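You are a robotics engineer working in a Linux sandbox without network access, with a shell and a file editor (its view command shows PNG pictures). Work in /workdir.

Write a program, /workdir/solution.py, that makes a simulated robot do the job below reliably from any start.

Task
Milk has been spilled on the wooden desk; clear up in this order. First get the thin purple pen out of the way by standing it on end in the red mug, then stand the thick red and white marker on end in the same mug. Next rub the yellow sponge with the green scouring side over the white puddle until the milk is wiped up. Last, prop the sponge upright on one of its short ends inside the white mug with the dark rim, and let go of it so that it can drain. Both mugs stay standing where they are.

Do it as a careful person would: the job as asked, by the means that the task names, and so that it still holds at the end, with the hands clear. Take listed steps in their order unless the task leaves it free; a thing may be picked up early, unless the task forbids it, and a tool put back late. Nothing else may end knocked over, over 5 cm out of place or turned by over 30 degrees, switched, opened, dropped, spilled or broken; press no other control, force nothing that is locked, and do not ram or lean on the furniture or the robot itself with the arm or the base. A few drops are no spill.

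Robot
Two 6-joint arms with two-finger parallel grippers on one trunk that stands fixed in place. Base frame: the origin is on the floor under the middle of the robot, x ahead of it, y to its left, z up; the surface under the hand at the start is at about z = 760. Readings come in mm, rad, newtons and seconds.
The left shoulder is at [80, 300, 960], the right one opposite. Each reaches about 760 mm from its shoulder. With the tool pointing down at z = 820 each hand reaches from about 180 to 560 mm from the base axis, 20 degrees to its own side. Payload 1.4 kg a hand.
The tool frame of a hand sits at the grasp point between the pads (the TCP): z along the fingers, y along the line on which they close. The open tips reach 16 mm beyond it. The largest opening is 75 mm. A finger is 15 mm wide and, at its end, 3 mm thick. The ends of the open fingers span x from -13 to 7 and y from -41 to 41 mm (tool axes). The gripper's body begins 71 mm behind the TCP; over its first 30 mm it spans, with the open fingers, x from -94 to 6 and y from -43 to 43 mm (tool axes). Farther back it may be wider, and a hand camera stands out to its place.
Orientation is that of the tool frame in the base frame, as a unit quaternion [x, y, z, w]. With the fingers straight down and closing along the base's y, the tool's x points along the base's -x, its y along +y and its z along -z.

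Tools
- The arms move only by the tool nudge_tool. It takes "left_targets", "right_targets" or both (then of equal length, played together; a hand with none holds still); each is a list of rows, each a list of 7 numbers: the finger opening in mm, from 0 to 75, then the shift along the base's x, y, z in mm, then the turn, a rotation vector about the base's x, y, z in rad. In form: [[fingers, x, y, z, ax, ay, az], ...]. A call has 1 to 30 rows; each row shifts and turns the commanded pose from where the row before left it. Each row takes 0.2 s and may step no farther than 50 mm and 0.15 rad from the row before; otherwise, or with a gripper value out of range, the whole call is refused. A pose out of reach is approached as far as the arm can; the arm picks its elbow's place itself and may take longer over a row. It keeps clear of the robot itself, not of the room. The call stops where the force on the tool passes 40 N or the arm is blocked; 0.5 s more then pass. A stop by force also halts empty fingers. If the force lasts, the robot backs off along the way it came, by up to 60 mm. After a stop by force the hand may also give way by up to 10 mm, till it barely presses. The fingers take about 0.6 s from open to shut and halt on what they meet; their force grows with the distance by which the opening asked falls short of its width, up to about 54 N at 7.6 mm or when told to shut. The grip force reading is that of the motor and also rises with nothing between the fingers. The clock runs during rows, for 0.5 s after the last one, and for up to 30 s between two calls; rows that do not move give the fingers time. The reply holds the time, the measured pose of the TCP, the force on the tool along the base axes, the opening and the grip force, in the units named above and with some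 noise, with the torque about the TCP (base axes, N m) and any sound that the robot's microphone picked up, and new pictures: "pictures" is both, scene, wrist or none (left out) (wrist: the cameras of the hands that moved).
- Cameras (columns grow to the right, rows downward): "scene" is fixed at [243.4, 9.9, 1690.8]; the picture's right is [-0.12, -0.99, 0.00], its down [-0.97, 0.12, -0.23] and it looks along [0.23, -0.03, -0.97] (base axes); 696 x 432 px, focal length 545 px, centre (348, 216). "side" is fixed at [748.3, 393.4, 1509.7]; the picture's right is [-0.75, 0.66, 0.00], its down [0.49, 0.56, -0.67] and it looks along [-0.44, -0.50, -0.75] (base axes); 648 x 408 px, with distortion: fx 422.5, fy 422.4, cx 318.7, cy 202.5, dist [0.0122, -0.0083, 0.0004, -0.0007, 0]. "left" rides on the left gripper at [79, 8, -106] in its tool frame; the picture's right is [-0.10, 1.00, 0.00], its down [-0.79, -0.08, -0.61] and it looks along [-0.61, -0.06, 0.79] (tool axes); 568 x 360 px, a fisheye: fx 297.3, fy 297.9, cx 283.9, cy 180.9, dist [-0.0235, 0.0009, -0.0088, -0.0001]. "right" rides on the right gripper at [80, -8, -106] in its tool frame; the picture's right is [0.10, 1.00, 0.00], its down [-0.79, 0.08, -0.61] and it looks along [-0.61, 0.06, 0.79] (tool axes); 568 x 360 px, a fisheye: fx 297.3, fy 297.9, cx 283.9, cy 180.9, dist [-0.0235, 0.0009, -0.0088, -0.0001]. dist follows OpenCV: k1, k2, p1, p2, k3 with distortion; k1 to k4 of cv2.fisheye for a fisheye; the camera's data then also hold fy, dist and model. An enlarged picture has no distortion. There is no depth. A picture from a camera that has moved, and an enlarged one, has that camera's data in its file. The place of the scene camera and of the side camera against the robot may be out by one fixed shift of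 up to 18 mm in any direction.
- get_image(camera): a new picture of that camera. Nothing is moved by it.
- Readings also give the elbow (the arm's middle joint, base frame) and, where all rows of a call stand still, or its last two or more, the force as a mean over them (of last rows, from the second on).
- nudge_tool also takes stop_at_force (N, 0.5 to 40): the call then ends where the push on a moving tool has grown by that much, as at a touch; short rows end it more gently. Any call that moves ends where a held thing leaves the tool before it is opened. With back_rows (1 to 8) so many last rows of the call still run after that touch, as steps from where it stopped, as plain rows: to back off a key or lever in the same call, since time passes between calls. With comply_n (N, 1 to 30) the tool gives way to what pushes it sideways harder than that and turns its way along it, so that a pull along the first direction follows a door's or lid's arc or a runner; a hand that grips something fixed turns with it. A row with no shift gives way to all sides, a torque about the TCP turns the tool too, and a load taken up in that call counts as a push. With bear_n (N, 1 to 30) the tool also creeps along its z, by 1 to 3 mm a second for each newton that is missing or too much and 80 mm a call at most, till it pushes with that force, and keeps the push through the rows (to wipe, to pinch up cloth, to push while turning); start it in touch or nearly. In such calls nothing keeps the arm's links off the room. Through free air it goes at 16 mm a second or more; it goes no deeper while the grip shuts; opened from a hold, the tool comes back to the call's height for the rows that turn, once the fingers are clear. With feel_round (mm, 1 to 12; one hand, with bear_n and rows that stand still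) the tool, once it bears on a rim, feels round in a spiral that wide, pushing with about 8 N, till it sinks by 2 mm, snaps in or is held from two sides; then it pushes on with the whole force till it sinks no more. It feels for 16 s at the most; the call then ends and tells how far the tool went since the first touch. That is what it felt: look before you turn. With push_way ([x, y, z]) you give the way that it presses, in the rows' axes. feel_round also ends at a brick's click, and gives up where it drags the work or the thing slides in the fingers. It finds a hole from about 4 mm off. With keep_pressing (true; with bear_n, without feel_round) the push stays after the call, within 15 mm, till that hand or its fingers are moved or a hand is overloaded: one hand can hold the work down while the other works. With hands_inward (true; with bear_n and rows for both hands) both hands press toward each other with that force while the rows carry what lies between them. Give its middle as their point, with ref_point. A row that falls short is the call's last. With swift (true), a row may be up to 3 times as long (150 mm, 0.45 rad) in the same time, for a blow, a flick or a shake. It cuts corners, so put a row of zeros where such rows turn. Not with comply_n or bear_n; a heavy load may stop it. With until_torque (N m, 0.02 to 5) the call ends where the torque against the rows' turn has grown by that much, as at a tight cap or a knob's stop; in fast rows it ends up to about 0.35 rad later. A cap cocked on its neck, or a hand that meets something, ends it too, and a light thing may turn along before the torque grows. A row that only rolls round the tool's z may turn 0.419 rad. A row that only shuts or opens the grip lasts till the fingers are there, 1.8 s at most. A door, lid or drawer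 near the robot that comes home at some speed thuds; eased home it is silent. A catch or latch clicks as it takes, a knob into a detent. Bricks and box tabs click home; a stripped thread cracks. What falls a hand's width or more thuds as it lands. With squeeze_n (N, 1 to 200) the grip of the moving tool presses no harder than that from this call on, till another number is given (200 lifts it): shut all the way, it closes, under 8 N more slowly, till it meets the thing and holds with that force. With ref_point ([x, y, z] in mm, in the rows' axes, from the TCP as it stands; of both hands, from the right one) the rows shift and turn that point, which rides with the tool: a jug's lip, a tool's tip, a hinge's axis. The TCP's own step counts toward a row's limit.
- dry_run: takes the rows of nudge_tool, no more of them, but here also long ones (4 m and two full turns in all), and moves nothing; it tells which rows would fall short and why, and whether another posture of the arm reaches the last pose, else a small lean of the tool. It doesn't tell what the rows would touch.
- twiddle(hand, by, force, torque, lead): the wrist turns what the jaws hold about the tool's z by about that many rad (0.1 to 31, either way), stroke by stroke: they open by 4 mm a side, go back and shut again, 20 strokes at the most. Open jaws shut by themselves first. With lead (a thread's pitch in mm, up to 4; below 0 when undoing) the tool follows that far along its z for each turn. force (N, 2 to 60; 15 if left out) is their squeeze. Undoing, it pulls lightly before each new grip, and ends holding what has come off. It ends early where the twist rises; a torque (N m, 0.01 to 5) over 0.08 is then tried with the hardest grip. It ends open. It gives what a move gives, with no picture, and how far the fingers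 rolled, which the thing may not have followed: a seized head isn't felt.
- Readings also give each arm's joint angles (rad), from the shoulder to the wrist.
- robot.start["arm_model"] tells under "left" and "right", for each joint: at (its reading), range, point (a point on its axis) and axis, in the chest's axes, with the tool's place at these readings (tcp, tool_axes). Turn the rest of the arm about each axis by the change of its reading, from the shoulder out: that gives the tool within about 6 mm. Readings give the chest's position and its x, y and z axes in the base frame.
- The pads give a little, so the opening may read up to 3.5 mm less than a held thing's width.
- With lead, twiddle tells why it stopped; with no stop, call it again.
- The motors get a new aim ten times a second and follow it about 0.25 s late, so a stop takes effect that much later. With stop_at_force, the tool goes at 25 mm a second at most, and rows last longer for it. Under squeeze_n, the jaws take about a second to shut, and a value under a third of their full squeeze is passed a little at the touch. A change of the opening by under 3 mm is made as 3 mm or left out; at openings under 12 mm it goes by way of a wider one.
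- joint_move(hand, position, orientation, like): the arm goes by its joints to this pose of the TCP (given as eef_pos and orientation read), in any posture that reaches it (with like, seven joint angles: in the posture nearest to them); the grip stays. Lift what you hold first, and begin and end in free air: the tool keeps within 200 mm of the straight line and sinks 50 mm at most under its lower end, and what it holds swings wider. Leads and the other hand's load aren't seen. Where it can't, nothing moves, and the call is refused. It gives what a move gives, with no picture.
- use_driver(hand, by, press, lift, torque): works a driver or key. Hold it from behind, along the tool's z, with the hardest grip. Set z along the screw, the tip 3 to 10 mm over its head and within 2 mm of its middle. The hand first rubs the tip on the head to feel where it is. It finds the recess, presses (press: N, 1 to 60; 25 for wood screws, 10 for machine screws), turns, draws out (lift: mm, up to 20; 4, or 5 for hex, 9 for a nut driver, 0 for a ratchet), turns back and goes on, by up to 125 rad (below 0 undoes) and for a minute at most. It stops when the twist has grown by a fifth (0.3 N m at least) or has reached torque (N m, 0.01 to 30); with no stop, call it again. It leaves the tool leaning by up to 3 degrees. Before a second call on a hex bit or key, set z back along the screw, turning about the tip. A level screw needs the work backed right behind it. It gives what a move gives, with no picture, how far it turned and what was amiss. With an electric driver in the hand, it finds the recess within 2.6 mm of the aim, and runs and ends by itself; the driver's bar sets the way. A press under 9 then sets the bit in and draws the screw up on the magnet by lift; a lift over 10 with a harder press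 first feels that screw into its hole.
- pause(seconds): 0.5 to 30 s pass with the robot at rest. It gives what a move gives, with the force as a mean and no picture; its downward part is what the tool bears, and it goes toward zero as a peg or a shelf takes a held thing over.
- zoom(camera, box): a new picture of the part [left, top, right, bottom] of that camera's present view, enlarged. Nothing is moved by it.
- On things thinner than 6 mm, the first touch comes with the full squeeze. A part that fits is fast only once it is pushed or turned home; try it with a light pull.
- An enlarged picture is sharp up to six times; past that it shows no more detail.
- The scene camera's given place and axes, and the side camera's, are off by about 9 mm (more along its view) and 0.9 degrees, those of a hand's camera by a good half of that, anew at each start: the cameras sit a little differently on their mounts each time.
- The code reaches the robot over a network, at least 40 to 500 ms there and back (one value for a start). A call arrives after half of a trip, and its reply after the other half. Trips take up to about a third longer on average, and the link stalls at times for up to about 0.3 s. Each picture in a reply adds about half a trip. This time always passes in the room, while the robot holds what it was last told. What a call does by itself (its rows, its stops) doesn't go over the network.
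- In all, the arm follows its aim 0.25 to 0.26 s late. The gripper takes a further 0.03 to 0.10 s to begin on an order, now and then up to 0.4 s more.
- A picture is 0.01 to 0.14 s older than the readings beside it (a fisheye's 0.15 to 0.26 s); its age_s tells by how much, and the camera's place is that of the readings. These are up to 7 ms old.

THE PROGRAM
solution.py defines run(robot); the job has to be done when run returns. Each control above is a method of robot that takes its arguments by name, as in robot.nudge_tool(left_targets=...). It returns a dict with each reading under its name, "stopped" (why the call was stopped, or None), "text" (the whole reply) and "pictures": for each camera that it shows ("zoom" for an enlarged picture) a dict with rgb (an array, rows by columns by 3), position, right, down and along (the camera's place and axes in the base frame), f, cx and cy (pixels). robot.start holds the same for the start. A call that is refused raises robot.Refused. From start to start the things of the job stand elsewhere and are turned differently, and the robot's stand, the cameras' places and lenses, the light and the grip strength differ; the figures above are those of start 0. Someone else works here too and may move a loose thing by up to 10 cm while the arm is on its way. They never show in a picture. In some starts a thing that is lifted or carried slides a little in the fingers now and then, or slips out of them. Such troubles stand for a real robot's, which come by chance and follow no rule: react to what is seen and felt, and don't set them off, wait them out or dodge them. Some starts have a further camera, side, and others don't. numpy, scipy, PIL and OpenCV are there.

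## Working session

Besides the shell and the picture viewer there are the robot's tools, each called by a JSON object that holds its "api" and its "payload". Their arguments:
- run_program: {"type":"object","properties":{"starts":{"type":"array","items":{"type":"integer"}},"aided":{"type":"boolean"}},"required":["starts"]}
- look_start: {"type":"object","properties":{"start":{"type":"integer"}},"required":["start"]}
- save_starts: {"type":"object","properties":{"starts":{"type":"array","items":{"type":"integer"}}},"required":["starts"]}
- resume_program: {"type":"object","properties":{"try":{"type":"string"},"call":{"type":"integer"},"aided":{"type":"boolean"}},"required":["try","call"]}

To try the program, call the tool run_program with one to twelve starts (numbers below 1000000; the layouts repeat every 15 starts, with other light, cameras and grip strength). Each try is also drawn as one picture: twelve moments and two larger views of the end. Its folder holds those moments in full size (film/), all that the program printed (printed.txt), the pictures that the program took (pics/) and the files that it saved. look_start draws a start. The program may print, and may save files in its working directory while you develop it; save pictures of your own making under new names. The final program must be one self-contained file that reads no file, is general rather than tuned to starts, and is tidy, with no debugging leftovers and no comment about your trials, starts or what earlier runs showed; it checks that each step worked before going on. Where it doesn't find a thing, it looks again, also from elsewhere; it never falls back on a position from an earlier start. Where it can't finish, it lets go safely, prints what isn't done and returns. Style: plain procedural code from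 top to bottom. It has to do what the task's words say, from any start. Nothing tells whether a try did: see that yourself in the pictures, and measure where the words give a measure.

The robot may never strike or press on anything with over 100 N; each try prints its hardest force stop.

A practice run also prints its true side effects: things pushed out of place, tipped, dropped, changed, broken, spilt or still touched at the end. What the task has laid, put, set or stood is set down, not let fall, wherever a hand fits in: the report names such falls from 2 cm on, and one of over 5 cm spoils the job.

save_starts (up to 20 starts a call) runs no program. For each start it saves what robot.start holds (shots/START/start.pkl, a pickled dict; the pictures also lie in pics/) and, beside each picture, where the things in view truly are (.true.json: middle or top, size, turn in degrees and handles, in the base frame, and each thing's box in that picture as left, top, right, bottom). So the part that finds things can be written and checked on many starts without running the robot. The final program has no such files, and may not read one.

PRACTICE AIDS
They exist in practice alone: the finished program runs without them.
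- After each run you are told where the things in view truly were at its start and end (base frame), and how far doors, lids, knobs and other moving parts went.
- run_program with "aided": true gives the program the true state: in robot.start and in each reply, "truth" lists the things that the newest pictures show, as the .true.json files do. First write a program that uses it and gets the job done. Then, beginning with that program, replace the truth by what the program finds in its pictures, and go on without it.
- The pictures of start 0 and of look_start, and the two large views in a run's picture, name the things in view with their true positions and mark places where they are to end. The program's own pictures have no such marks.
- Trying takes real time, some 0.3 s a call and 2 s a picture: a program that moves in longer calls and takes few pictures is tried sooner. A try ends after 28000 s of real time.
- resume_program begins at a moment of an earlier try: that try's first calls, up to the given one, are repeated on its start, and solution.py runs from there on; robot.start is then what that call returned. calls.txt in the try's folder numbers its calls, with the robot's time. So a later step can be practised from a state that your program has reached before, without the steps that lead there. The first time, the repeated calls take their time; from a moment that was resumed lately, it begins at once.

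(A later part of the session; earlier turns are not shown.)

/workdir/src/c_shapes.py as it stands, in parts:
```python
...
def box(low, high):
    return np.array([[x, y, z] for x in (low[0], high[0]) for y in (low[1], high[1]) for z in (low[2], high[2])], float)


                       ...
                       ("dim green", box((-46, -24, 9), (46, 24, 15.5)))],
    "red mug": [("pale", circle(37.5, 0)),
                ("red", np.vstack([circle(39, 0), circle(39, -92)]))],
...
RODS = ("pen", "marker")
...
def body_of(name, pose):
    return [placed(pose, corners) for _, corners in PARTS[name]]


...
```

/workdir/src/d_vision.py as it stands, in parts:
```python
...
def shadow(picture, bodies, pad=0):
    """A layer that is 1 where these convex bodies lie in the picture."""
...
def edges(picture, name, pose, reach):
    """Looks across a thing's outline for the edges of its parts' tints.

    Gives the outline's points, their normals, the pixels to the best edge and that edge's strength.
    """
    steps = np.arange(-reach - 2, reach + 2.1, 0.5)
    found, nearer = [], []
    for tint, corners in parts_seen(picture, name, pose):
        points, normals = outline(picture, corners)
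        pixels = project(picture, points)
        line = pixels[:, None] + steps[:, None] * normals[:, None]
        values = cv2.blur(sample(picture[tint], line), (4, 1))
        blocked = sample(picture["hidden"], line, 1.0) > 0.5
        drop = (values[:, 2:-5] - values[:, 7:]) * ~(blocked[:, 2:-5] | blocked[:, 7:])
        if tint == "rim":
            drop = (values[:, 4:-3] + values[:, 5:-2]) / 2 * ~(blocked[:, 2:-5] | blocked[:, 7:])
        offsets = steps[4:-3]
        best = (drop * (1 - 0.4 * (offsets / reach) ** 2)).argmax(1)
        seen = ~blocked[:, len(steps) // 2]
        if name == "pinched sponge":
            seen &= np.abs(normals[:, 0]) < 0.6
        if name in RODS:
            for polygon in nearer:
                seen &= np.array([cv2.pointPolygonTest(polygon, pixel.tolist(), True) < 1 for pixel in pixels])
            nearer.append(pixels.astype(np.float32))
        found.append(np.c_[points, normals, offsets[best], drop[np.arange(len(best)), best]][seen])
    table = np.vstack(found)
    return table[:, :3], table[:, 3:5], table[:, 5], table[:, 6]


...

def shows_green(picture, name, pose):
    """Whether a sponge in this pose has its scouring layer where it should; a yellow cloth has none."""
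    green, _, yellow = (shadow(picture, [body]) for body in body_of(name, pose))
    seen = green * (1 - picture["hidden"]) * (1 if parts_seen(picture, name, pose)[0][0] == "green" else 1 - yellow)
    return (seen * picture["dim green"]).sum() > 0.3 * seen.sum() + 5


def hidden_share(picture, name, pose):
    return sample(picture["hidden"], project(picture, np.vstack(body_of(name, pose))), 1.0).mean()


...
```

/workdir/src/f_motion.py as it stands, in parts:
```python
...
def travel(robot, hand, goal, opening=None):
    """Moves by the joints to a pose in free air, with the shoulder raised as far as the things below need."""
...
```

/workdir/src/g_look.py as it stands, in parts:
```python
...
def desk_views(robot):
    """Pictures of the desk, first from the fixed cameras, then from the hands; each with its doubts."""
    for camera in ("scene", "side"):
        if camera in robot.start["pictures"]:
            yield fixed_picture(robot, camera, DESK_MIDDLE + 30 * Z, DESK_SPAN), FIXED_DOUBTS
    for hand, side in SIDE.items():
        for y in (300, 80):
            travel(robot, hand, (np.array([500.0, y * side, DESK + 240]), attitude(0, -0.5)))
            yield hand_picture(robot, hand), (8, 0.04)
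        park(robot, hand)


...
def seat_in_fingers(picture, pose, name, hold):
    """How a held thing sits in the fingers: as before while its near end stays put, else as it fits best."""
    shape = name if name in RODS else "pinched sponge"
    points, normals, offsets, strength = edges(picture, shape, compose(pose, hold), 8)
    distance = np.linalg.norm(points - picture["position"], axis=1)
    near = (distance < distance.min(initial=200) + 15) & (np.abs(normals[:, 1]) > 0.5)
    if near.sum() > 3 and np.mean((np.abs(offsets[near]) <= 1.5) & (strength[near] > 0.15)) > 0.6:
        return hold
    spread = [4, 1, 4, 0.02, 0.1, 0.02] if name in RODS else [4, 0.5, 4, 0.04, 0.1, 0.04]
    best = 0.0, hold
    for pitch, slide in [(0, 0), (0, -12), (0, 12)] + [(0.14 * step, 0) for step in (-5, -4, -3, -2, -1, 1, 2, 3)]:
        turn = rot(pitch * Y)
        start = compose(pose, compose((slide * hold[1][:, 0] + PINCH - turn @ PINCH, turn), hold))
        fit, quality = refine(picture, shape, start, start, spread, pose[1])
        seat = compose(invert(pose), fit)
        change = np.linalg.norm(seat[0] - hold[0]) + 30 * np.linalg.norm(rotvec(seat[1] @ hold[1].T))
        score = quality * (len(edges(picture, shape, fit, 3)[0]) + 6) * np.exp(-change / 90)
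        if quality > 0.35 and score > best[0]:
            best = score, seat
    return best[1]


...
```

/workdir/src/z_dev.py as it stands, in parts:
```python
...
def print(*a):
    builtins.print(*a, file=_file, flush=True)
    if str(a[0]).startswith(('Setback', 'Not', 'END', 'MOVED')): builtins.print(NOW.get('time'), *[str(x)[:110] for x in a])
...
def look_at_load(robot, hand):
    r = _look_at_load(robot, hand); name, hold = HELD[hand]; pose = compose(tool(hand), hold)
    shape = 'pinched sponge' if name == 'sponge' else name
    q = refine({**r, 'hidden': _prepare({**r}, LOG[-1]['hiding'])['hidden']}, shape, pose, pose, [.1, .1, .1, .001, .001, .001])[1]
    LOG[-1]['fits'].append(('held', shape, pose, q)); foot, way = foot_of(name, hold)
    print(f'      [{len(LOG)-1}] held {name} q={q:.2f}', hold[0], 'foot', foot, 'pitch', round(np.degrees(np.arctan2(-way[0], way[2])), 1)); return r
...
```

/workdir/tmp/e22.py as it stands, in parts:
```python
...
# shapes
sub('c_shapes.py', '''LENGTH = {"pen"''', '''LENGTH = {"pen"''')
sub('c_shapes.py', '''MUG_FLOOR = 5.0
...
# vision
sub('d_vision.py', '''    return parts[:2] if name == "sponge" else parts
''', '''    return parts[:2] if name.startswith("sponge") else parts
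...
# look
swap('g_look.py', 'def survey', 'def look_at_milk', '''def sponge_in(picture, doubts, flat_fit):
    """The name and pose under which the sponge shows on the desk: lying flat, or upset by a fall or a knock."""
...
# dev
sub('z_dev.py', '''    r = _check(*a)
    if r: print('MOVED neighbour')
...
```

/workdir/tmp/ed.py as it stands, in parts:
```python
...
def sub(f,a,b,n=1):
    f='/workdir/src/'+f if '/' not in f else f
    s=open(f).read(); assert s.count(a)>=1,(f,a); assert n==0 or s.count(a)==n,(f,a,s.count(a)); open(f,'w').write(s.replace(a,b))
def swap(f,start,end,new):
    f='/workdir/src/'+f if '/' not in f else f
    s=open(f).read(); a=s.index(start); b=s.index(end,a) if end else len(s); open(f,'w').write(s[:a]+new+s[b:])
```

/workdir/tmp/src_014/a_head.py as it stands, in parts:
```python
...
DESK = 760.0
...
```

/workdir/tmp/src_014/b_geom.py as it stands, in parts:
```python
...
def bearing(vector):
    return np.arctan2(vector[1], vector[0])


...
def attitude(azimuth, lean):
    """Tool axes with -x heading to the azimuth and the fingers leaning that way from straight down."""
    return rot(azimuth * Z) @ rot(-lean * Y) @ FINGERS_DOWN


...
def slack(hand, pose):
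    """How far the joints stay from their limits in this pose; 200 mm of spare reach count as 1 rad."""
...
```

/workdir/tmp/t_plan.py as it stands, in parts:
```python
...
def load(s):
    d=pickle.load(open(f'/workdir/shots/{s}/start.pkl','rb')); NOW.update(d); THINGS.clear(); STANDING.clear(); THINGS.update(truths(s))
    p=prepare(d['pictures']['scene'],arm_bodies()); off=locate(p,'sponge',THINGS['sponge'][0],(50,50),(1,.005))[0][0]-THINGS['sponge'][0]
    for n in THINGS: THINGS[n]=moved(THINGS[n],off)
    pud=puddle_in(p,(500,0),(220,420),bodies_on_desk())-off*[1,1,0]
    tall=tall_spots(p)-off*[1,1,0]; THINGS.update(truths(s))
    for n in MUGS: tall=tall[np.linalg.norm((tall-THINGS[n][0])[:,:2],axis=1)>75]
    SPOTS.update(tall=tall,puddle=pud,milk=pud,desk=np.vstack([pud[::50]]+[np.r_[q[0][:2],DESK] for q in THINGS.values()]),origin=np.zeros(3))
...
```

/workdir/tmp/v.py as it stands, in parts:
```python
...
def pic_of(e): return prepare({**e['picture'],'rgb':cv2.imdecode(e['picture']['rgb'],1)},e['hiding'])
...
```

```bash
cd /workdir/tmp && cat > t15.py <<'EOF'
from lib import *
for x in (420,450,480):
  for z in (180,210,240):
    out=[]
    for lean in (0,-.15,-.3):
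        for y in (280,60):
            az=bearing(np.array([x-60,y-300,0])); out.append(round(slack('left',(np.array([x,y,DESK+z]),attitude(az,lean))),2))
    print(x,z,out)
EOF
python t15.py
```

```text
420 180 [np.float64(0.24), np.float64(-0.05), np.float64(0.03), -1.0, np.float64(-0.2), -1.0]
420 210 [np.float64(0.12), -1.0, np.float64(-0.1), -1.0, np.float64(-0.36), -1.0]
420 240 [np.float64(-0.02), -1.0, np.float64(-0.26), -1.0, -1.0, -1.0]
450 180 [np.float64(0.16), -1.0, np.float64(-0.1), -1.0, -1.0, -1.0]
450 210 [np.float64(0.02), -1.0, np.float64(-0.28), -1.0, -1.0, -1.0]
450 240 [np.float64(-0.13), -1.0, -1.0, -1.0, -1.0, -1.0]
480 180 [np.float64(0.03), -1.0, -1.0, -1.0, -1.0, -1.0]
480 210 [np.float64(-0.15), -1.0, -1.0, -1.0, -1.0, -1.0]
480 240 [-1.0, -1.0, -1.0, -1.0, -1.0, -1.0]
```

```bash
cd /workdir/tmp && cat > t15.py <<'EOF'
from lib import *
for x,y in ((450,280),(430,250),(410,100),(400,60),(380,40)):
    print(x,y,[round(float(slack('left',(np.array([x,y,DESK+195]),attitude(az,lean)))),2) for lean in (0,.2) for az in (0,-.6,-1.2,-1.57)])
EOF
python t15.py
```

```text
450 280 [0.09, 0.11, 0.16, 0.2, 0.39, 0.37, 0.28, 0.2]
430 250 [0.15, 0.16, 0.2, 0.22, 0.43, 0.41, 0.33, 0.25]
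410 100 [0.07, 0.04, 0.08, 0.12, 0.33, 0.33, 0.33, 0.27]
400 60 [0.02, -0.02, 0.01, 0.06, 0.27, 0.28, 0.27, 0.26]
380 40 [0.04, 0.0, 0.03, 0.07, 0.29, 0.29, 0.29, 0.28]
```

```bash
cd /workdir && cat > tmp/e23.py <<'EOF'
from ed import *
swap('d_vision.py', 'def shows_green', 'def hidden_share', '''def stands_out(picture, name, pose):
    """Whether the sponge's colours fill this pose and end there, which they don't on a yellow cloth."""
    inside, near, far = (shadow(picture, body_of(name, pose), pad) * (1 - picture["hidden"]) for pad in (0, 4, 12))
    filled, around = ((area * picture["foam"]).sum() / (area.sum() + 1) for area in (inside, far - near))
    return filled > 0.5 and around < 0.25


''')
sub('g_look.py', 'shows_green', 'stands_out', 0)
sub('g_look.py', '''        for y in (300, 80):
            travel(robot, hand, (np.array([500.0, y * side, DESK + 240]), attitude(0, -0.5)))
''', '''        for x, y, azimuth in ((430, 250, 0), (450, 250, -1.3), (410, 90, -0.6)):
            travel(robot, hand, (np.array([x, y * side, DESK + 195]), attitude(azimuth * side, 0.05)))
''')
sub('c_shapes.py', '''    "red mug": [("pale"''', '''    "pinched sponge, yellow up": [("yellow", box((-46, -24, -15.5), (46, 24, 9))),
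                                  ("dim green", box((-46, -24, 9), (-42, 24, 15.5)))],
    "red mug": [("pale"''')
sub('d_vision.py', '''if name == "pinched sponge":''', '''if name.startswith("pinched"):''')
sub('g_look.py', '''    shape = name if name in RODS else "pinched sponge"
''', '''    shape = name if name in RODS else "pinched sponge" if hold[1][2, 2] < 0 else "pinched sponge, yellow up"
''')
sub('z_dev.py', '''shape = 'pinched sponge' if name == 'sponge' else name''', '''shape = name if name in RODS else "pinched sponge" if hold[1][2, 2] < 0 else "pinched sponge, yellow up"''')
EOF
cd tmp && python e23.py && cd .. && bash tmp/build.sh && cd tmp && cat > t16.py <<'EOF'
from v import *
def parts(picture,name,pose):
    inside, near, far = (shadow(picture, body_of(name, pose), pad) * (1 - picture["hidden"]) for pad in (0, 4, 12))
    return [round(float((area * picture["foam"]).sum() / (area.sum() + 1)),2) for area in (inside, far - near)]
for run in sorted(glob.glob('../runs/01[245]_start*')):
    L,M=pickle.load(open(run+'/log.pkl','rb')); out=[]
    for i,e in enumerate(L[:70]):
        if 'desk_views' in e['where']:
            for k,n,p,q in e['fits']:
                if k=='locate' and n=='sponge' and q>.5 and (len(out)<2 or '31' in run and len(out)<9): out.append((i,round(float(q),2),parts(pic_of(e),n,p)))
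    print(run[8:],out)
EOF
python t16.py
```

```text
1556 solution.py
012_start10 [(0, 0.93, [0.96, 0.0]), (18, 0.93, [0.96, 0.0])]
012_start11 [(0, 0.94, [0.95, 0.0]), (18, 0.94, [0.95, 0.0])]
012_start12 [(0, 0.94, [0.93, 0.0]), (19, 0.94, [0.93, 0.0])]
012_start13 [(0, 0.86, [1.0, 0.0]), (17, 0.85, [1.0, 0.0])]
012_start14 [(0, 0.95, [0.95, 0.0]), (17, 0.95, [0.94, 0.0])]
012_start15 [(0, 0.94, [0.96, 0.0]), (18, 0.94, [0.96, 0.0])]
012_start16 [(0, 0.92, [0.93, 0.0]), (17, 0.92, [0.93, 0.0])]
012_start5 [(0, 0.93, [0.95, 0.0]), (18, 0.93, [0.94, 0.0])]
012_start6 [(0, 0.95, [0.99, 0.0]), (18, 0.95, [0.99, 0.0])]
012_start7 [(0, 0.93, [0.97, 0.0]), (18, 0.93, [0.97, 0.0])]
012_start8 [(0, 0.92, [0.96, 0.0]), (17, 0.92, [0.96, 0.0])]
012_start9 [(0, 0.94, [0.95, 0.0]), (18, 0.94, [0.95, 0.0])]
014_start17 [(0, 0.94, [0.98, 0.0]), (18, 0.94, [0.98, 0.0])]
014_start18 [(0, 0.94, [0.96, 0.0]), (18, 0.94, [0.96, 0.0])]
014_start19 [(0, 0.95, [0.97, 0.0]), (17, 0.95, [0.97, 0.0])]
014_start20 [(0, 0.94, [0.99, 0.0]), (18, 0.94, [0.99, 0.0])]
014_start21 [(0, 0.95, [0.98, 0.0]), (18, 0.95, [0.99, 0.0])]
014_start22 [(0, 0.93, [0.98, 0.0]), (18, 0.91, [0.98, 0.0])]
014_start23 [(0, 0.92, [0.96, 0.0]), (17, 0.92, [0.96, 0.0])]
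014_start24 [(0, 0.94, [0.98, 0.01]), (6, 0.94, [0.98, 0.01])]
014_start25 [(0, 0.95, [0.99, 0.0]), (17, 0.95, [0.99, 0.0])]
014_start26 [(0, 0.82, [1.0, 0.02]), (20, 0.84, [1.0, 0.02])]
014_start29 [(0, 0.92, [0.94, 0.0]), (19, 0.92, [0.94, 0.0])]
014_start31 [(0, 0.92, [0.92, 0.0]), (18, 0.92, [0.93, 0.0]), (37, 0.92, [0.92, 0.0]), (49, 0.53, [0.43, 0.15]), (52, 0.76, [0.8, 0.02]), (55, 0.51, [0.34, 0.15]), (58, 0.77, [0.81, 0.02]), (64, 0.55, [0.43, 0.16]), (67, 0.76, [0.8, 0.02])]
015_start31 [(0, 0.54, [0.43, 0.15]), (5, 0.92, [0.77, 0.0]), (8, 0.76, [0.8, 0.02]), (9, 0.75, [0.81, 0.0]), (10, 0.92, [0.77, 0.0]), (13, 0.77, [0.81, 0.02]), (14, 0.74, [0.8, 0.0]), (15, 0.92, [0.77, 0.0]), (18, 0.78, [0.77, 0.0])]
```

```bash
cd /workdir; ls; wc -l src/*.py; cat tmp/t16.py
```

```text
__pycache__
pics
runs
shots
solution.py
src
start0
tmp
   20 src/a_head.py
  105 src/b_geom.py
  106 src/c_shapes.py
  347 src/d_vision.py
  254 src/e_plan.py
  135 src/f_motion.py
  215 src/g_look.py
  290 src/h_job.py
   84 src/z_dev.py
 1556 total
from v import *
def parts(picture,name,pose):
    inside, near, far = (shadow(picture, body_of(name, pose), pad) * (1 - picture["hidden"]) for pad in (0, 4, 12))
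    return [round(float((area * picture["foam"]).sum() / (area.sum() + 1)),2) for area in (inside, far - near)]
for run in sorted(glob.glob('../runs/01[245]_start*')):
    L,M=pickle.load(open(run+'/log.pkl','rb')); out=[]
    for i,e in enumerate(L[:70]):
        if 'desk_views' in e['where']:
            for k,n,p,q in e['fits']:
                if k=='locate' and n=='sponge' and q>.5 and (len(out)<2 or '31' in run and len(out)<9): out.append((i,round(float(q),2),parts(pic_of(e),n,p)))
    print(run[8:],out)
```

```bash
cd /workdir; cat src/a_head.py src/b_geom.py src/c_shapes.py src/d_vision.py
```

```text
"""Stand the pen and the marker in the red mug, wipe up the milk, stand the sponge in the white mug.

Lengths are in mm, angles in rad. A pose is a pair (position, rotation matrix) in the base frame.
"""
import re

import cv2
import numpy as np
from scipy.spatial import cKDTree
from scipy.spatial.transform import Rotation

X, Y, Z = np.eye(3)
DESK = 760.0
SIDE = {"left": 1, "right": -1}


class Setback(Exception):
    """A step has not worked; the program looks at the desk again and starts that step anew."""


# ---------------------------------------------------------------- geometry and arm kinematics

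JOINT_RANGE = np.array([[-2.583, 3.019], [-1.536, 2.059], [0.035, 3.054],
                        [-1.536, 1.536], [0.035, 3.107], [-2.059, 2.059]])
UPPER_ARM = 264.0
FOREARM = np.array([245.0, 0, 60])
WRIST_LINK = 74.0
WRIST_TO_TCP = np.array([44.0, 0, 166.3])
FINGERS_DOWN = np.diag([-1.0, 1, -1])
LEVEL = {hand: np.eye(3) for hand in SIDE}  # turns a hand's read orientation into the one that its camera shows


def rot(vector):
    return cv2.Rodrigues(np.asarray(vector, float))[0]


def rotvec(matrix):
    return Rotation.from_matrix(matrix).as_rotvec()


def unit(vector):
    return vector / np.linalg.norm(vector, axis=-1, keepdims=True)


def heading(angle):
    return np.array([np.cos(angle), np.sin(angle), 0])


def bearing(vector):
    return np.arctan2(vector[1], vector[0])


def compose(a, b):
    return a[0] + a[1] @ b[0], a[1] @ b[1]


def invert(pose):
    return -pose[1].T @ pose[0], pose[1].T


def moved(pose, shift):
    return pose[0] + shift, pose[1]


def placed(pose, points):
    return np.asarray(points) @ pose[1].T + pose[0]


def levelling(pose):
    """The small turn that sets a resting thing level."""
    axis = pose[1][:, np.abs(pose[1][2]).argmax()]
    return rot(np.cross(axis * np.sign(axis[2]), Z))


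def attitude(azimuth, lean):
    """Tool axes with -x heading to the azimuth and the fingers leaning that way from straight down."""
    return rot(azimuth * Z) @ rot(-lean * Y) @ FINGERS_DOWN


def arm_chain(hand, q):
    """The places of shoulder, elbow and both wrist joints, and the tool's pose."""
    side = SIDE[hand]
    axes = rot(-side * q[0] * Z)
    shoulder = np.array([60.0, 300 * side, 960]) + 20 * axes[:, 0]
    axes = axes @ rot(q[1] * Y)
    elbow = shoulder + UPPER_ARM * axes[:, 2]
    axes = axes @ rot((q[2] - np.pi / 2) * Y)
    cuff = elbow + axes @ FOREARM
    axes = axes @ rot((q[3] - np.pi / 2) * Y)
    wrist = cuff - WRIST_LINK * axes[:, 2]
    axes = axes @ rot(side * (q[4] - np.pi / 2) * X) @ rot(side * q[5] * Z) @ FINGERS_DOWN
    return [shoulder, elbow, cuff, wrist], (wrist + axes @ WRIST_TO_TCP, LEVEL[hand] @ axes)


def joints_for(hand, pose):
    """The joint angles that give a tool pose, or None where it is too far away."""
    side, axes = SIDE[hand], LEVEL[hand].T @ pose[1]
    wrist = pose[0] - axes @ WRIST_TO_TCP - [60, 300 * side, 960]
    yaw = bearing(wrist)
    axes = rot(-yaw * Z) @ axes
    pitch = np.arctan2(-axes[2, 2], axes[0, 2])
    out = np.hypot(wrist[0], wrist[1]) - 20 - WRIST_LINK * np.cos(pitch)
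    up = wrist[2] + WRIST_LINK * np.sin(pitch)
    forearm = np.linalg.norm(FOREARM)
    cosine = (out ** 2 + up ** 2 - UPPER_ARM ** 2 - forearm ** 2) / (2 * UPPER_ARM * forearm)
    if abs(cosine) > 1:
        return None
    bend = np.arccos(cosine)
    shoulder = np.arctan2(out, up) - np.arctan2(forearm * np.sin(bend), UPPER_ARM + forearm * cosine)
    elbow = bend + np.arctan2(FOREARM[2], FOREARM[0])
    rest = rot((np.pi / 2 - pitch) * Y) @ axes @ FINGERS_DOWN
    return np.array([-side * yaw, shoulder, elbow, pitch - shoulder - elbow + np.pi / 2,
                     side * np.arctan2(-rest[1, 2], rest[2, 2]) + np.pi / 2,
                     side * np.arctan2(-rest[0, 1], rest[0, 0])])


def slack(hand, pose):
    """How far the joints stay from their limits in this pose; 200 mm of spare reach count as 1 rad."""
    q = joints_for(hand, pose)
    if q is None:
        return -1.0
    spare_reach = (UPPER_ARM + np.linalg.norm(FOREARM)) * (1 - np.cos((q[2] - bearing(FOREARM[::2])) / 2)) - 2
    return min((q - JOINT_RANGE[:, 0]).min(), (JOINT_RANGE[:, 1] - q).min(), spare_reach / 200)


# ---------------------------------------------------------------- shapes

def circle(radius, z, count=48):
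    angles = np.linspace(0, 2 * np.pi, count, endpoint=False)
    return np.c_[radius * np.cos(angles), radius * np.sin(angles), np.full(count, float(z))]


def box(low, high):
    return np.array([[x, y, z] for x in (low[0], high[0]) for y in (low[1], high[1]) for z in (low[2], high[2])], float)


def barrel(*sections):
    """Corners of a round body along x, from its sections (x, radius)."""
    return np.vstack([circle(radius, x, 20)[:, [2, 0, 1]] for x, radius in sections])


def slab(length, width, corner, low, high):
    """Corners of a block with rounded upright edges."""
    arc = circle(corner, 0, 16)
    rim = np.vstack([arc + [sx * (length / 2 - corner), sy * (width / 2 - corner), 0]
                     for sx in (-1, 1) for sy in (-1, 1)])
    rim = rim[cv2.convexHull(rim[:, :2].astype(np.float32), returnPoints=False).ravel()]
    return np.vstack([rim + low * Z, rim + high * Z])


# Each thing is a list of convex parts with their tints, and the height of its origin over the desk.
PARTS = {
    "pen": [("purple", barrel((-65, 4.4), (40, 4.4))),
            ("pale", barrel((40, 4.2), (65, 4.2)))],
    "marker": [("red", barrel((-67.5, 7.5), (-63, 9), (-20, 9))),
               ("pale", barrel((-19, 8.7), (59.5, 8.7))),
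               ("red", barrel((59.5, 8.2), (67.5, 8.2)))],
    "sponge": [("green", slab(94, 64, 8, 9, 15.5)),
               ("foam", slab(94, 64, 8, -15.5, 15.5)),
               ("yellow", slab(94, 64, 8, -15.5, 9))],
    "pinched sponge": [("yellow", box((-46, -24, -15.5), (-42, 24, 9))),
                       ("dim green", box((-46, -24, 9), (46, 24, 15.5)))],
    "pinched sponge, yellow up": [("yellow", box((-46, -24, -15.5), (46, 24, 9))),
                                  ("dim green", box((-46, -24, 9), (-42, 24, 15.5)))],
    "red mug": [("pale", circle(37.5, 0)),
                ("red", np.vstack([circle(39, 0), circle(39, -92)]))],
    "white mug": [("rim", circle(41.3, -1.5)),
                  ("pale", np.vstack([circle(42, -1.5), circle(40.5, -74), circle(36, -80)]))],
}
PARTS["sponge on edge"] = [(tint, corners[:, [0, 2, 1]]) for tint, corners in PARTS["sponge"]]
PARTS["sponge on end"] = [(tint, corners[:, [1, 2, 0]]) for tint, corners in PARTS["sponge"]]
HEIGHT = {"pen": 4.4, "marker": 9.0, "sponge": 15.5, "sponge on edge": 32.0, "sponge on end": 47.0,
          "red mug": 95.0, "white mug": 80.0}
LENGTH = {"pen": 130.0, "marker": 135.0, "sponge": 94.0, "sponge on edge": 94.0, "sponge on end": 64.0}
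WIDTH = {"pen": 8.8, "marker": 17.5, "sponge": 64.0, "sponge on edge": 31.0, "sponge on end": 31.0}
MUG_FLOOR = 5.0
MUGS = ("red mug", "white mug")
RODS = ("pen", "marker")
UPSET = ("sponge on edge", "sponge on end")
HOME = {"pen": "red mug", "marker": "red mug", "sponge": "white mug"}
FINGERTIP = np.array([6.0, 0, 16])
PINCH = np.array([1.0, 0, 11])
HAND_CAMERA = np.array([80.0, 0, -106])

# Sections of a finger across the tool's z: z, the x of its back edge, its thickness.
FINGER = [(16, -6, 3), (0, -20, 5.5), (-22, -37, 13), (-45, -72, 26), (-71, -94, 28)]


def finger_pieces(opening):
    """The convex pieces of both fingers in the tool's frame, the two tips first."""
    return [np.array([[x, side * (opening / 2 + y), z] for z, back, thick in pair
                      for x in (6, back) for y in (0, thick)], float)
            for pair in zip(FINGER, FINGER[1:]) for side in (-1, 1)]


def hand_pieces(opening):
    """The convex pieces of the whole hand: fingers, rail, block, motor, stalk and camera."""
    return finger_pieces(opening) + [box((-94, -43, -90), (6, 43, -64)), box((-92, -18, -108), (-72, 18, -85)),
                                     box((-73, -29, -190), (-15, 29, -90)), box((-15, -12, -126), (80, 12, -114)),
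                                     box((77, -21, -131), (102, 21, -103))]


def hand_points(opening):
    """Points that cover the hand, about 9 mm apart."""
    shares = np.linspace(0, 1, 10)[:, None, None, None]
    points = np.vstack([(piece + shares * (piece[:, None] - piece)).reshape(-1, 3) for piece in hand_pieces(opening)])
    points = points[np.argsort(-np.linalg.norm(points - [-20, 0, -60], axis=1))]
    return points[np.unique(np.round(points / 9), axis=0, return_index=True)[1]]


def balls(points, radius):
    return np.c_[points, np.full(len(points), float(radius))]


def body_of(name, pose):
    return [placed(pose, corners) for _, corners in PARTS[name]]


def handle_points(pose):
    """Points along the upper bow of a mug's handle, which lies on the mug's x."""
    return placed(pose, [[47, 0, -15], [55, 0, -15], [62, 0, -19], [68, 0, -27], [70, 0, -38]])


def balls_of(name, pose):
    """Balls (x, y, z, radius) that fill a thing."""
    if name in MUGS:
        return np.vstack([balls([pose[0] - 42 * Z], 42), balls(handle_points(pose), 7)])
    radius = min(HEIGHT[name], 10)
    size = np.array([LENGTH[name] / 2, WIDTH[name] / 2, HEIGHT[name]]) - radius
    grid = np.meshgrid(*(np.linspace(-half, half, 1 + int(half / 6)) for half in np.maximum(size, 0)))
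    return balls(placed(pose, np.reshape(grid, (3, -1)).T), radius)
# ---------------------------------------------------------------- pictures

def project(picture, points):
    offset = np.asarray(points, float) - picture["position"]
    x, y, z = (offset @ picture[axis] for axis in ("right", "down", "along"))
    if picture.get("model") == "fisheye":
        across = np.hypot(x, y) + 1e-9
        angle = np.minimum(np.arctan2(across, z), 1.3)
        scale = angle * np.polyval([*picture["dist"][::-1], 1], angle ** 2) / across
    else:
        scale = 1 / np.maximum(z, 1)
    return np.stack([picture["cx"] + picture["f"] * x * scale,
                     picture["cy"] + picture.get("fy", picture["f"]) * y * scale], -1)


def sample(layer, pixels, outside=0.0):
    """The values of a picture's layer at a list or a grid of pixels."""
    grid = pixels.reshape(-1, pixels.shape[-2], 2).astype(np.float32)
    values = cv2.remap(layer, grid, None, cv2.INTER_LINEAR, borderValue=outside)
    return values.reshape(pixels.shape[:-1])


def ramp(value, low, high):
    return np.clip((value - low) / (high - low), 0, 1)


def tints(rgb):
    """How well each pixel matches each colour of the job, from 0 to 1, whatever its brightness."""
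    smooth = cv2.GaussianBlur(rgb.astype(np.float32), (0, 0), 0.8)
    r, g, b = cv2.split(smooth)
    top = smooth.max(2) + 12
    filled = cv2.morphologyEx(r, cv2.MORPH_CLOSE, cv2.getStructuringElement(cv2.MORPH_ELLIPSE, (11, 11)))
    green, foam = ramp((g - np.maximum(r, b)) / top, -0.05, 0.25), ramp((2 * g - r - b) / top, 0.05, 0.35)
    return {"green": green, "foam": foam, "yellow": foam * (1 - green),
            "dim green": ramp(foam, 0, 0.5) * ramp((r - b) / top, 0.5, 0.3),
            "purple": ramp((np.minimum(r, b) - g) / top, 0.0, 0.3),
            "red": ramp((r - g - 1.3 * np.abs(g - b)) / top, 0.0, 0.42),
            "pale": ramp((smooth.max(2) - smooth.min(2)) / top, 0.52, 0.1),
            "rim": ramp((filled - r) / (filled + 12), 0.04, 0.5)}


def silhouette(picture, corners):
    """Those corners of a convex body that the camera sees on its outline, in order."""
    offset = corners - picture["position"]
    ahead = unit(offset.mean(0))
    across = unit(np.cross(picture["down"], ahead))
    flat = np.c_[offset @ across, offset @ np.cross(ahead, across)] / np.maximum(offset @ ahead, 1)[:, None]
    return corners[cv2.convexHull((1000 * flat).astype(np.float32), returnPoints=False).ravel()]


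def outline(picture, corners, spacing=4.0):
    """Evenly spread points of a convex body's outline, with their outward normals in the picture."""
    loop = silhouette(picture, corners)
    loop = np.vstack([loop, loop[:1]])
    run = np.r_[0, np.cumsum(np.linalg.norm(np.diff(project(picture, loop), axis=0), axis=1))]
    count = int(np.clip(run[-1] / spacing, 12, 160))
    stops = (np.arange(count) + 0.5) * run[-1] / count
    points, before, after = (np.stack([np.interp(stops + step, run, loop[:, k]) for k in range(3)], 1)
                             for step in (0, -0.5, 0.5))
    tangent = unit(project(picture, after) - project(picture, before) + 1e-9)
    return points, tangent[:, ::-1] * [1, -1]


def shadow(picture, bodies, pad=0):
    """A layer that is 1 where these convex bodies lie in the picture."""
    layer = np.zeros(picture["rgb"].shape[:2], np.uint8)
    for corners in bodies:
        pixels = project(picture, outline(picture, corners, 2.0)[0])
        cv2.fillPoly(layer, [np.round(8 * pixels).astype(np.int32)], 1, shift=3)
    return cv2.dilate(layer, np.ones((2 * pad + 1,) * 2, np.uint8)).astype(np.float32)


def prepare(picture, hiding=()):
    """The picture with its tints and the layer of pixels that are hidden or unlit."""
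    unlit = cv2.dilate((cv2.blur(picture["rgb"].max(2), (5, 5)) < 4).astype(np.uint8), np.ones((9, 9), np.uint8))
    return {**picture, **tints(picture["rgb"]), "hidden": np.maximum(shadow(picture, hiding, 3), unlit)}


def camera_shift(pictures, tool, opening):
    """How far a hand camera sits from its given place (tool axes), judged by the two fingertips.

    The pictures share one opening; the camera's data and the tool's pose are those of the last.
    """
    layers = []
    for picture in pictures:
        r, _, b = cv2.split(cv2.GaussianBlur(picture["rgb"].astype(np.float32), (0, 0), 0.7) + 10)
        layers.append(np.log(r) + 1.5 * np.abs(r - b) / np.maximum(r, b))
    unlike_finger = np.max(layers, axis=0)
    shift = np.zeros(3)
    for reach in (24, 6, 3):
        picture = {**pictures[-1], "position": pictures[-1]["position"] + tool[1] @ shift}
        steps = np.linspace(-reach, reach, 49)
        trials = np.stack(np.meshgrid(steps, steps), -1).reshape(-1, 1, 2)
        slopes, misses = [], []
        for piece in finger_pieces(opening)[:2]:
            points, normals = outline(picture, placed(tool, piece), 1.5)
            free = placed(invert(tool), points)[:, 2] > 0.5
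            pixels, normals = project(picture, points[free]) + trials, normals[free]
            contrast = sample(unlike_finger, pixels + 1.5 * normals) - sample(unlike_finger, pixels - 1.5 * normals)
            misses.append(trials[np.tanh(contrast / 0.8).sum(1).argmax(), 0])
            tip = placed(tool, piece[:4].mean(0))
            slopes.append((project(picture, tip - tool[1].T) - project(picture, tip)).T)
        shift += np.linalg.lstsq(np.vstack([*slopes, 0.15 * np.eye(3)]), np.r_[np.ravel(misses), -0.15 * shift], rcond=None)[0]
    return shift


def parts_seen(picture, name, pose):
    """A thing's parts with their tints, the nearest first; the sponge's far layer is left out."""
    parts = [(tint, placed(pose, corners)) for tint, corners in PARTS[name]]
    parts.sort(key=lambda part: np.linalg.norm(part[1].mean(0) - picture["position"]))
    return parts[:2] if name.startswith("sponge") else parts


def edges(picture, name, pose, reach):
    """Looks across a thing's outline for the edges of its parts' tints.

    Gives the outline's points, their normals, the pixels to the best edge and that edge's strength.
    """
    steps = np.arange(-reach - 2, reach + 2.1, 0.5)
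    found, nearer = [], []
    for tint, corners in parts_seen(picture, name, pose):
        points, normals = outline(picture, corners)
        pixels = project(picture, points)
        line = pixels[:, None] + steps[:, None] * normals[:, None]
        values = cv2.blur(sample(picture[tint], line), (4, 1))
        blocked = sample(picture["hidden"], line, 1.0) > 0.5
        drop = (values[:, 2:-5] - values[:, 7:]) * ~(blocked[:, 2:-5] | blocked[:, 7:])
        if tint == "rim":
            drop = (values[:, 4:-3] + values[:, 5:-2]) / 2 * ~(blocked[:, 2:-5] | blocked[:, 7:])
        offsets = steps[4:-3]
        best = (drop * (1 - 0.4 * (offsets / reach) ** 2)).argmax(1)
        seen = ~blocked[:, len(steps) // 2]
        if name.startswith("pinched"):
            seen &= np.abs(normals[:, 0]) < 0.6
        if name in RODS:
            for polygon in nearer:
                seen &= np.array([cv2.pointPolygonTest(polygon, pixel.tolist(), True) < 1 for pixel in pixels])
            nearer.append(pixels.astype(np.float32))
        found.append(np.c_[points, normals, offsets[best], drop[np.arange(len(best)), best]][seen])
    table = np.vstack(found)
    return table[:, :3], table[:, 3:5], table[:, 5], table[:, 6]


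def refine(picture, name, start, expected, spread, axes=np.eye(3)):
    """Fits a thing's pose to the edges in a picture and tells the share of its outline that matches.

    spread tells how far the pose may be from the expected one, along and about the given axes.
    """
    position, turn = start
    prior = np.kron(np.eye(2), axes.T) / np.asarray(spread, float)[:, None]
    pixels_per_mm = picture["f"] / np.linalg.norm(position - picture["position"])
    for reach in (8, 8, 6, 4, 3, 2, 1.5, 1.5):
        reach = max(3, round(reach * pixels_per_mm))
        points, normals, offsets, strength = edges(picture, name, (position, turn), reach)
        if len(points) < 12:
            return start, 0.0
        pixels = project(picture, points)
        slope = np.stack([((project(picture, points + axis) - pixels) * normals).sum(1) for axis in (X, Y, Z)], 1)
        slope = np.c_[slope, np.cross(points - position, slope)]
        deviation = np.r_[position - expected[0], rotvec(turn @ expected[1].T)]
        step = np.zeros(6)
        for tolerance in (1.0, 0.5, 0.25):
            weight = ramp(strength, 0.08, 0.4) / (1 + ((offsets - slope @ step) / (tolerance * reach)) ** 2) / 3
            step = np.linalg.solve(slope.T @ (weight[:, None] * slope) + prior.T @ prior,
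                                   slope.T @ (weight * offsets) - prior.T @ prior @ deviation)
        position, turn = position + step[:3], rot(step[3:]) @ turn
    matched = ramp(strength, 0.08, 0.25) * (np.abs(offsets - slope @ step) < max(1.6, 1.2 * pixels_per_mm))
    return (position, turn), matched.sum() / (len(matched) + 6)


def plan_view(centre, span, z, cell):
    """A level grid of points, its columns along x and its rows along y."""
    xs, ys = (centre[k] + np.arange(-span[k], span[k] + cell / 2, cell) for k in (0, 1))
    return np.stack(np.broadcast_arrays(xs[None], ys[:, None], z), -1)


def slopes_of(layer):
    smooth = cv2.GaussianBlur(layer.astype(np.float32), (0, 0), 1.2)
    return np.array(np.gradient(smooth))


def candidates(picture, name, centre, span):
    """The poses at the centre's height at which the picture's edges best follow this thing's outline."""
    cell, half, eye = 2.0, 50, picture["position"]
    grid = plan_view(centre, span, centre[2], cell)
    pixels = project(picture, grid)
    visible = cv2.erode(1 - sample(picture["hidden"], pixels, 1.0), np.ones((3, 3), np.uint8))
    fields = {}
    for tint, _ in PARTS[name]:
        layer = sample(picture[tint], pixels)
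        field = cv2.GaussianBlur(layer, (0, 0), 1.2)[None] / 3 if tint == "rim" else slopes_of(layer)
        fields[tint] = visible * field / (np.linalg.norm(field, axis=0) + 0.04)
    turns = [rot(yaw * Z) for yaw in np.radians(np.arange(0, 1 if name in MUGS else 360, 7.5))]
    if name == "sponge":
        turns = [turn @ side_up for turn in turns[:24] for side_up in (np.eye(3), rot(np.pi * X))]
    scores = np.zeros((len(turns), *visible.shape), np.float32)
    for score, turn in zip(scores, turns):
        parts = parts_seen(picture, name, (centre, turn))
        for tint in {tint for tint, _ in parts}:
            inside = np.zeros((2 * half + 1,) * 2, np.uint8)
            for rays in (corners - eye for shade, corners in parts if shade == tint):
                flat = eye + rays * (centre[2] - eye[2]) / np.minimum(rays[:, 2:], -1) - centre
                hull = cv2.convexHull(np.round(8 * (flat[:, :2] / cell + half)).astype(np.int32))
                cv2.fillConvexPoly(inside, hull, 1, shift=3)
            kernels = slopes_of(inside)
            if tint == "rim":
                kernels = np.linalg.norm(kernels, axis=0)[None]
            for layer, kernel in zip(fields[tint], kernels):
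                score += cv2.filter2D(layer, -1, kernel, borderType=cv2.BORDER_CONSTANT)
    best, poses = scores.max(0), []
    for _ in range(4):
        row, column = np.unravel_index(best.argmax(), best.shape)
        poses.append((grid[row, column], turns[scores[:, row, column].argmax()]))
        cv2.circle(best, (int(column), int(row)), 15, -9, -1)
    return poses


def locate(picture, name, near, span, doubts, last=None):
    """The best fitting pose of a thing that rests on the desk around a place, and how well it fits.

    The doubts tell how far its height and its tilt may seem off. With no span, it is sought only at its last pose.
    """
    spread = [60, 60, doubts[0], doubts[1], doubts[1], 0.5]
    starts = ([last] if last else []) + (candidates(picture, name, near, span) if span[0] else [])
    fits = [refine(picture, name, pose, (np.r_[pose[0][:2], near[2]], levelling(pose) @ pose[1]), spread)
            for pose in starts]
    return max(fits, key=lambda fit: fit[1] + (0.05 if last and fit is fits[0] else 0))


def stands_out(picture, name, pose):
    """Whether the sponge's colours fill this pose and end there, which they don't on a yellow cloth."""
    inside, near, far = (shadow(picture, body_of(name, pose), pad) * (1 - picture["hidden"]) for pad in (0, 4, 12))
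    filled, around = ((area * picture["foam"]).sum() / (area.sum() + 1) for area in (inside, far - near))
    return filled > 0.5 and around < 0.25


def hidden_share(picture, name, pose):
    return sample(picture["hidden"], project(picture, np.vstack(body_of(name, pose))), 1.0).mean()


def with_handle(picture, name, pose):
    """A mug's level pose, turned so that its x points to the handle."""
    own = shadow(picture, body_of(name, pose), 1)
    layer = np.where(np.maximum(own, picture["hidden"]) > 0, 0.45, picture["red" if name == "red mug" else "pale"])
    poses = [(pose[0], rot(yaw * Z)) for yaw in np.radians(np.arange(0, 360, 4))]
    scores = sample(layer.astype(np.float32), project(picture, [handle_points(p) for p in poses])).mean(1)
    return poses[sum(np.roll(scores, shift) for shift in range(-2, 3)).argmax()]


def standing_rod(picture, name, mug):
    """The pose in which a rod best seems to stand in the red mug, and how much of its colour shows there."""
    length, eye, rim = LENGTH[name], picture["position"], mug[0]
    spots = plan_view((0, 0), (32, 32), 0, 4).reshape(-1, 3)
    spots = spots[np.linalg.norm(spots, axis=1) < 36 - WIDTH[name] / 2]
    feet = (rim + spots[::2] - (HEIGHT["red mug"] - MUG_FLOOR) * Z)[:, None]
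    axes = unit(rim + spots - feet).reshape(-1, 3)
    feet = np.repeat(feet[:, 0], len(spots), 0)
    heights = np.linspace(2, length - 2, 27)
    points = feet[:, None] + axes[:, None] * heights[:, None]
    crossing = eye + (points - eye) * (rim[2] - eye[2]) / (points[..., 2:] - eye[2])
    pixels = project(picture, points)
    tint, hidden = PARTS[name][0][0], picture["hidden"]
    layer = picture[tint]
    if tint == "red":
        handle = np.vstack([box(point - 9, point + 9) for point in handle_points(mug)])
        wall = shadow(picture, body_of("red mug", mug) + [handle], 3) - shadow(picture, [placed(mug, circle(33, 0))])
        hidden = np.maximum(hidden, wall)
        layer = cv2.erode(layer * (1 - picture["purple"]), np.ones((5, 5), np.uint8))
    seen = (points[..., 2] > rim[2]) | (np.linalg.norm(crossing - rim, axis=-1) < 34)
    seen &= sample(hidden, pixels, 1.0) < 0.5
    colour = 2 * ramp(sample(layer, pixels), 0.2, 0.7) - 1
    stride = np.linalg.norm(pixels[:, -1] - pixels[:, 0], axis=1) * np.linalg.norm(rim - eye) / picture["f"] / len(heights)
    fits = []
    for up in (1, -1):
        along = up * (heights - length / 2)
        coloured = np.any([(along > c[:, 0].min()) & (along < c[:, 0].max()) for t, c in PARTS[name] if t == tint], 0)
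        scores = (seen * np.where(coloured, colour, -0.25 * colour)).sum(1) * (stride + 1)
        scores -= 0.012 * ((feet - rim)[:, :2] ** 2).sum(1)
        best = scores.argmax()
        axis = up * axes[best]
        side = unit(np.cross(X, axis))
        shown = (seen[best] & coloured & (colour[best] > 0)).sum() / max((seen[best] & coloured).sum(), 2)
        fits.append((scores[best], (feet[best] + axes[best] * length / 2, np.c_[axis, side, np.cross(axis, side)]), shown))
    return max(fits, key=lambda fit: fit[0])[1:]


def standing_sponge(picture, mug):
    """The pose in which the sponge best seems to stand in the white mug, and how well its upper end fits."""
    centre = mug[0] + (MUG_FLOOR + LENGTH["sponge"] / 2 - HEIGHT["white mug"]) * Z
    sunk = shadow(picture, body_of("white mug", mug), 3) - shadow(picture, [placed(mug, circle(36, 0))])
    picture = {**picture, "hidden": np.maximum(picture["hidden"], sunk)}
    poses = [(centre, rot(yaw * Z) @ rot(np.pi / 2 * Y)) for yaw in np.radians(np.arange(0, 360, 24))]
    fits = [refine(picture, "sponge", pose, pose, [6, 6, 4, 0.12, 0.12, 0.3]) for pose in poses]
    return max(fits, key=lambda fit: fit[1])


def milkiness(picture, grid, covering):
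    """How milky the desk looks at the points of a grid, from 0 (wood) to 1, and how bright against wood."""
    pixels = project(picture, grid)
    covered = sample(np.maximum(picture["hidden"], shadow(picture, covering, 4)), pixels, 1.0) > 0.5
    red, _, blue = (sample(layer, pixels) + 8 for layer in cv2.split(picture["rgb"].astype(np.float32)))
    blueness = blue / red
    wood = (blueness <= np.percentile(blueness, 50)) | ((blueness < 0.75) & ~covered)
    milky = ramp(blueness, np.median(blueness[wood]), 0.95) * ramp(red / np.median(red[wood]), 0.7, 0.95)
    return np.where(covered, np.nan, milky), blue / np.median(blue[wood])


def puddle_in(picture, centre, span, covering):
    """The points of the largest white patch that lies free on the desk around a place, or None."""
    grid = plan_view(centre, span, DESK, 2)
    milky, bright = milkiness(picture, grid, covering)
    labels, sizes = cv2.connectedComponentsWithStats((milky > 0.5).astype(np.uint8))[1:3]
    for label in np.argsort(-sizes[1:, cv2.CC_STAT_AREA])[:6] + 1:
        inside = labels == label
        depth = cv2.distanceTransform(inside.astype(np.uint8), cv2.DIST_L2, 3).max()
        if depth > 7 and bright[inside].mean() > 1.8 and not (inside[[0, -1]].any() or inside[:, [0, -1]].any()):
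            return grid[inside]
    return None


def milk_left(picture, puddle, covering):
    """The points at which milk still shows, as drops or as a film, or at which the puddle's place is hidden."""
    grid = plan_view(puddle.mean(0), (110, 110), DESK, 1.5)
    milky = milkiness(picture, grid, covering)[0]
    distance = cKDTree(puddle).query(grid)[0]
    inside, around = distance < 1.5, (distance > 8) & (distance < 25)
    hidden = np.isnan(milky)
    if hidden[inside].mean() > 0.1 or np.nanmedian(milky[inside]) - np.nanmedian(milky[around]) > 0.12:
        return grid[inside]
    drops = (milky > 0.45) & (distance < 25)
    return grid[drops] if drops.sum() > 15 else grid[:0, 0]


def tall_spots(picture):
    """Points on the big things that are not bare wood, such as the machines on the desk."""
    grid = plan_view((710, 0), (240, 550), DESK + 65, 5)
    pixels = project(picture, grid)
    red, _, blue = (sample(layer, pixels) + 8 for layer in cv2.split(picture["rgb"].astype(np.float32)))
    other = ((blue > 0.74 * red) & (sample(picture["hidden"], pixels, 1.0) < 0.5)).astype(np.uint8)
    other = cv2.morphologyEx(other, cv2.MORPH_CLOSE, np.ones((3, 3), np.uint8))
    cores = (cv2.blur(other.astype(np.float32), (23, 23)) > 0.85).astype(np.uint8)
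    solid = other & cv2.dilate(cores, np.ones((25, 25), np.uint8))
    solid = cv2.morphologyEx(solid, cv2.MORPH_OPEN, np.ones((5, 5), np.uint8))
    solid = cv2.erode(solid, np.ones((3, 3), np.uint8))
    return grid[::3, ::3][solid[::3, ::3] > 0]
```

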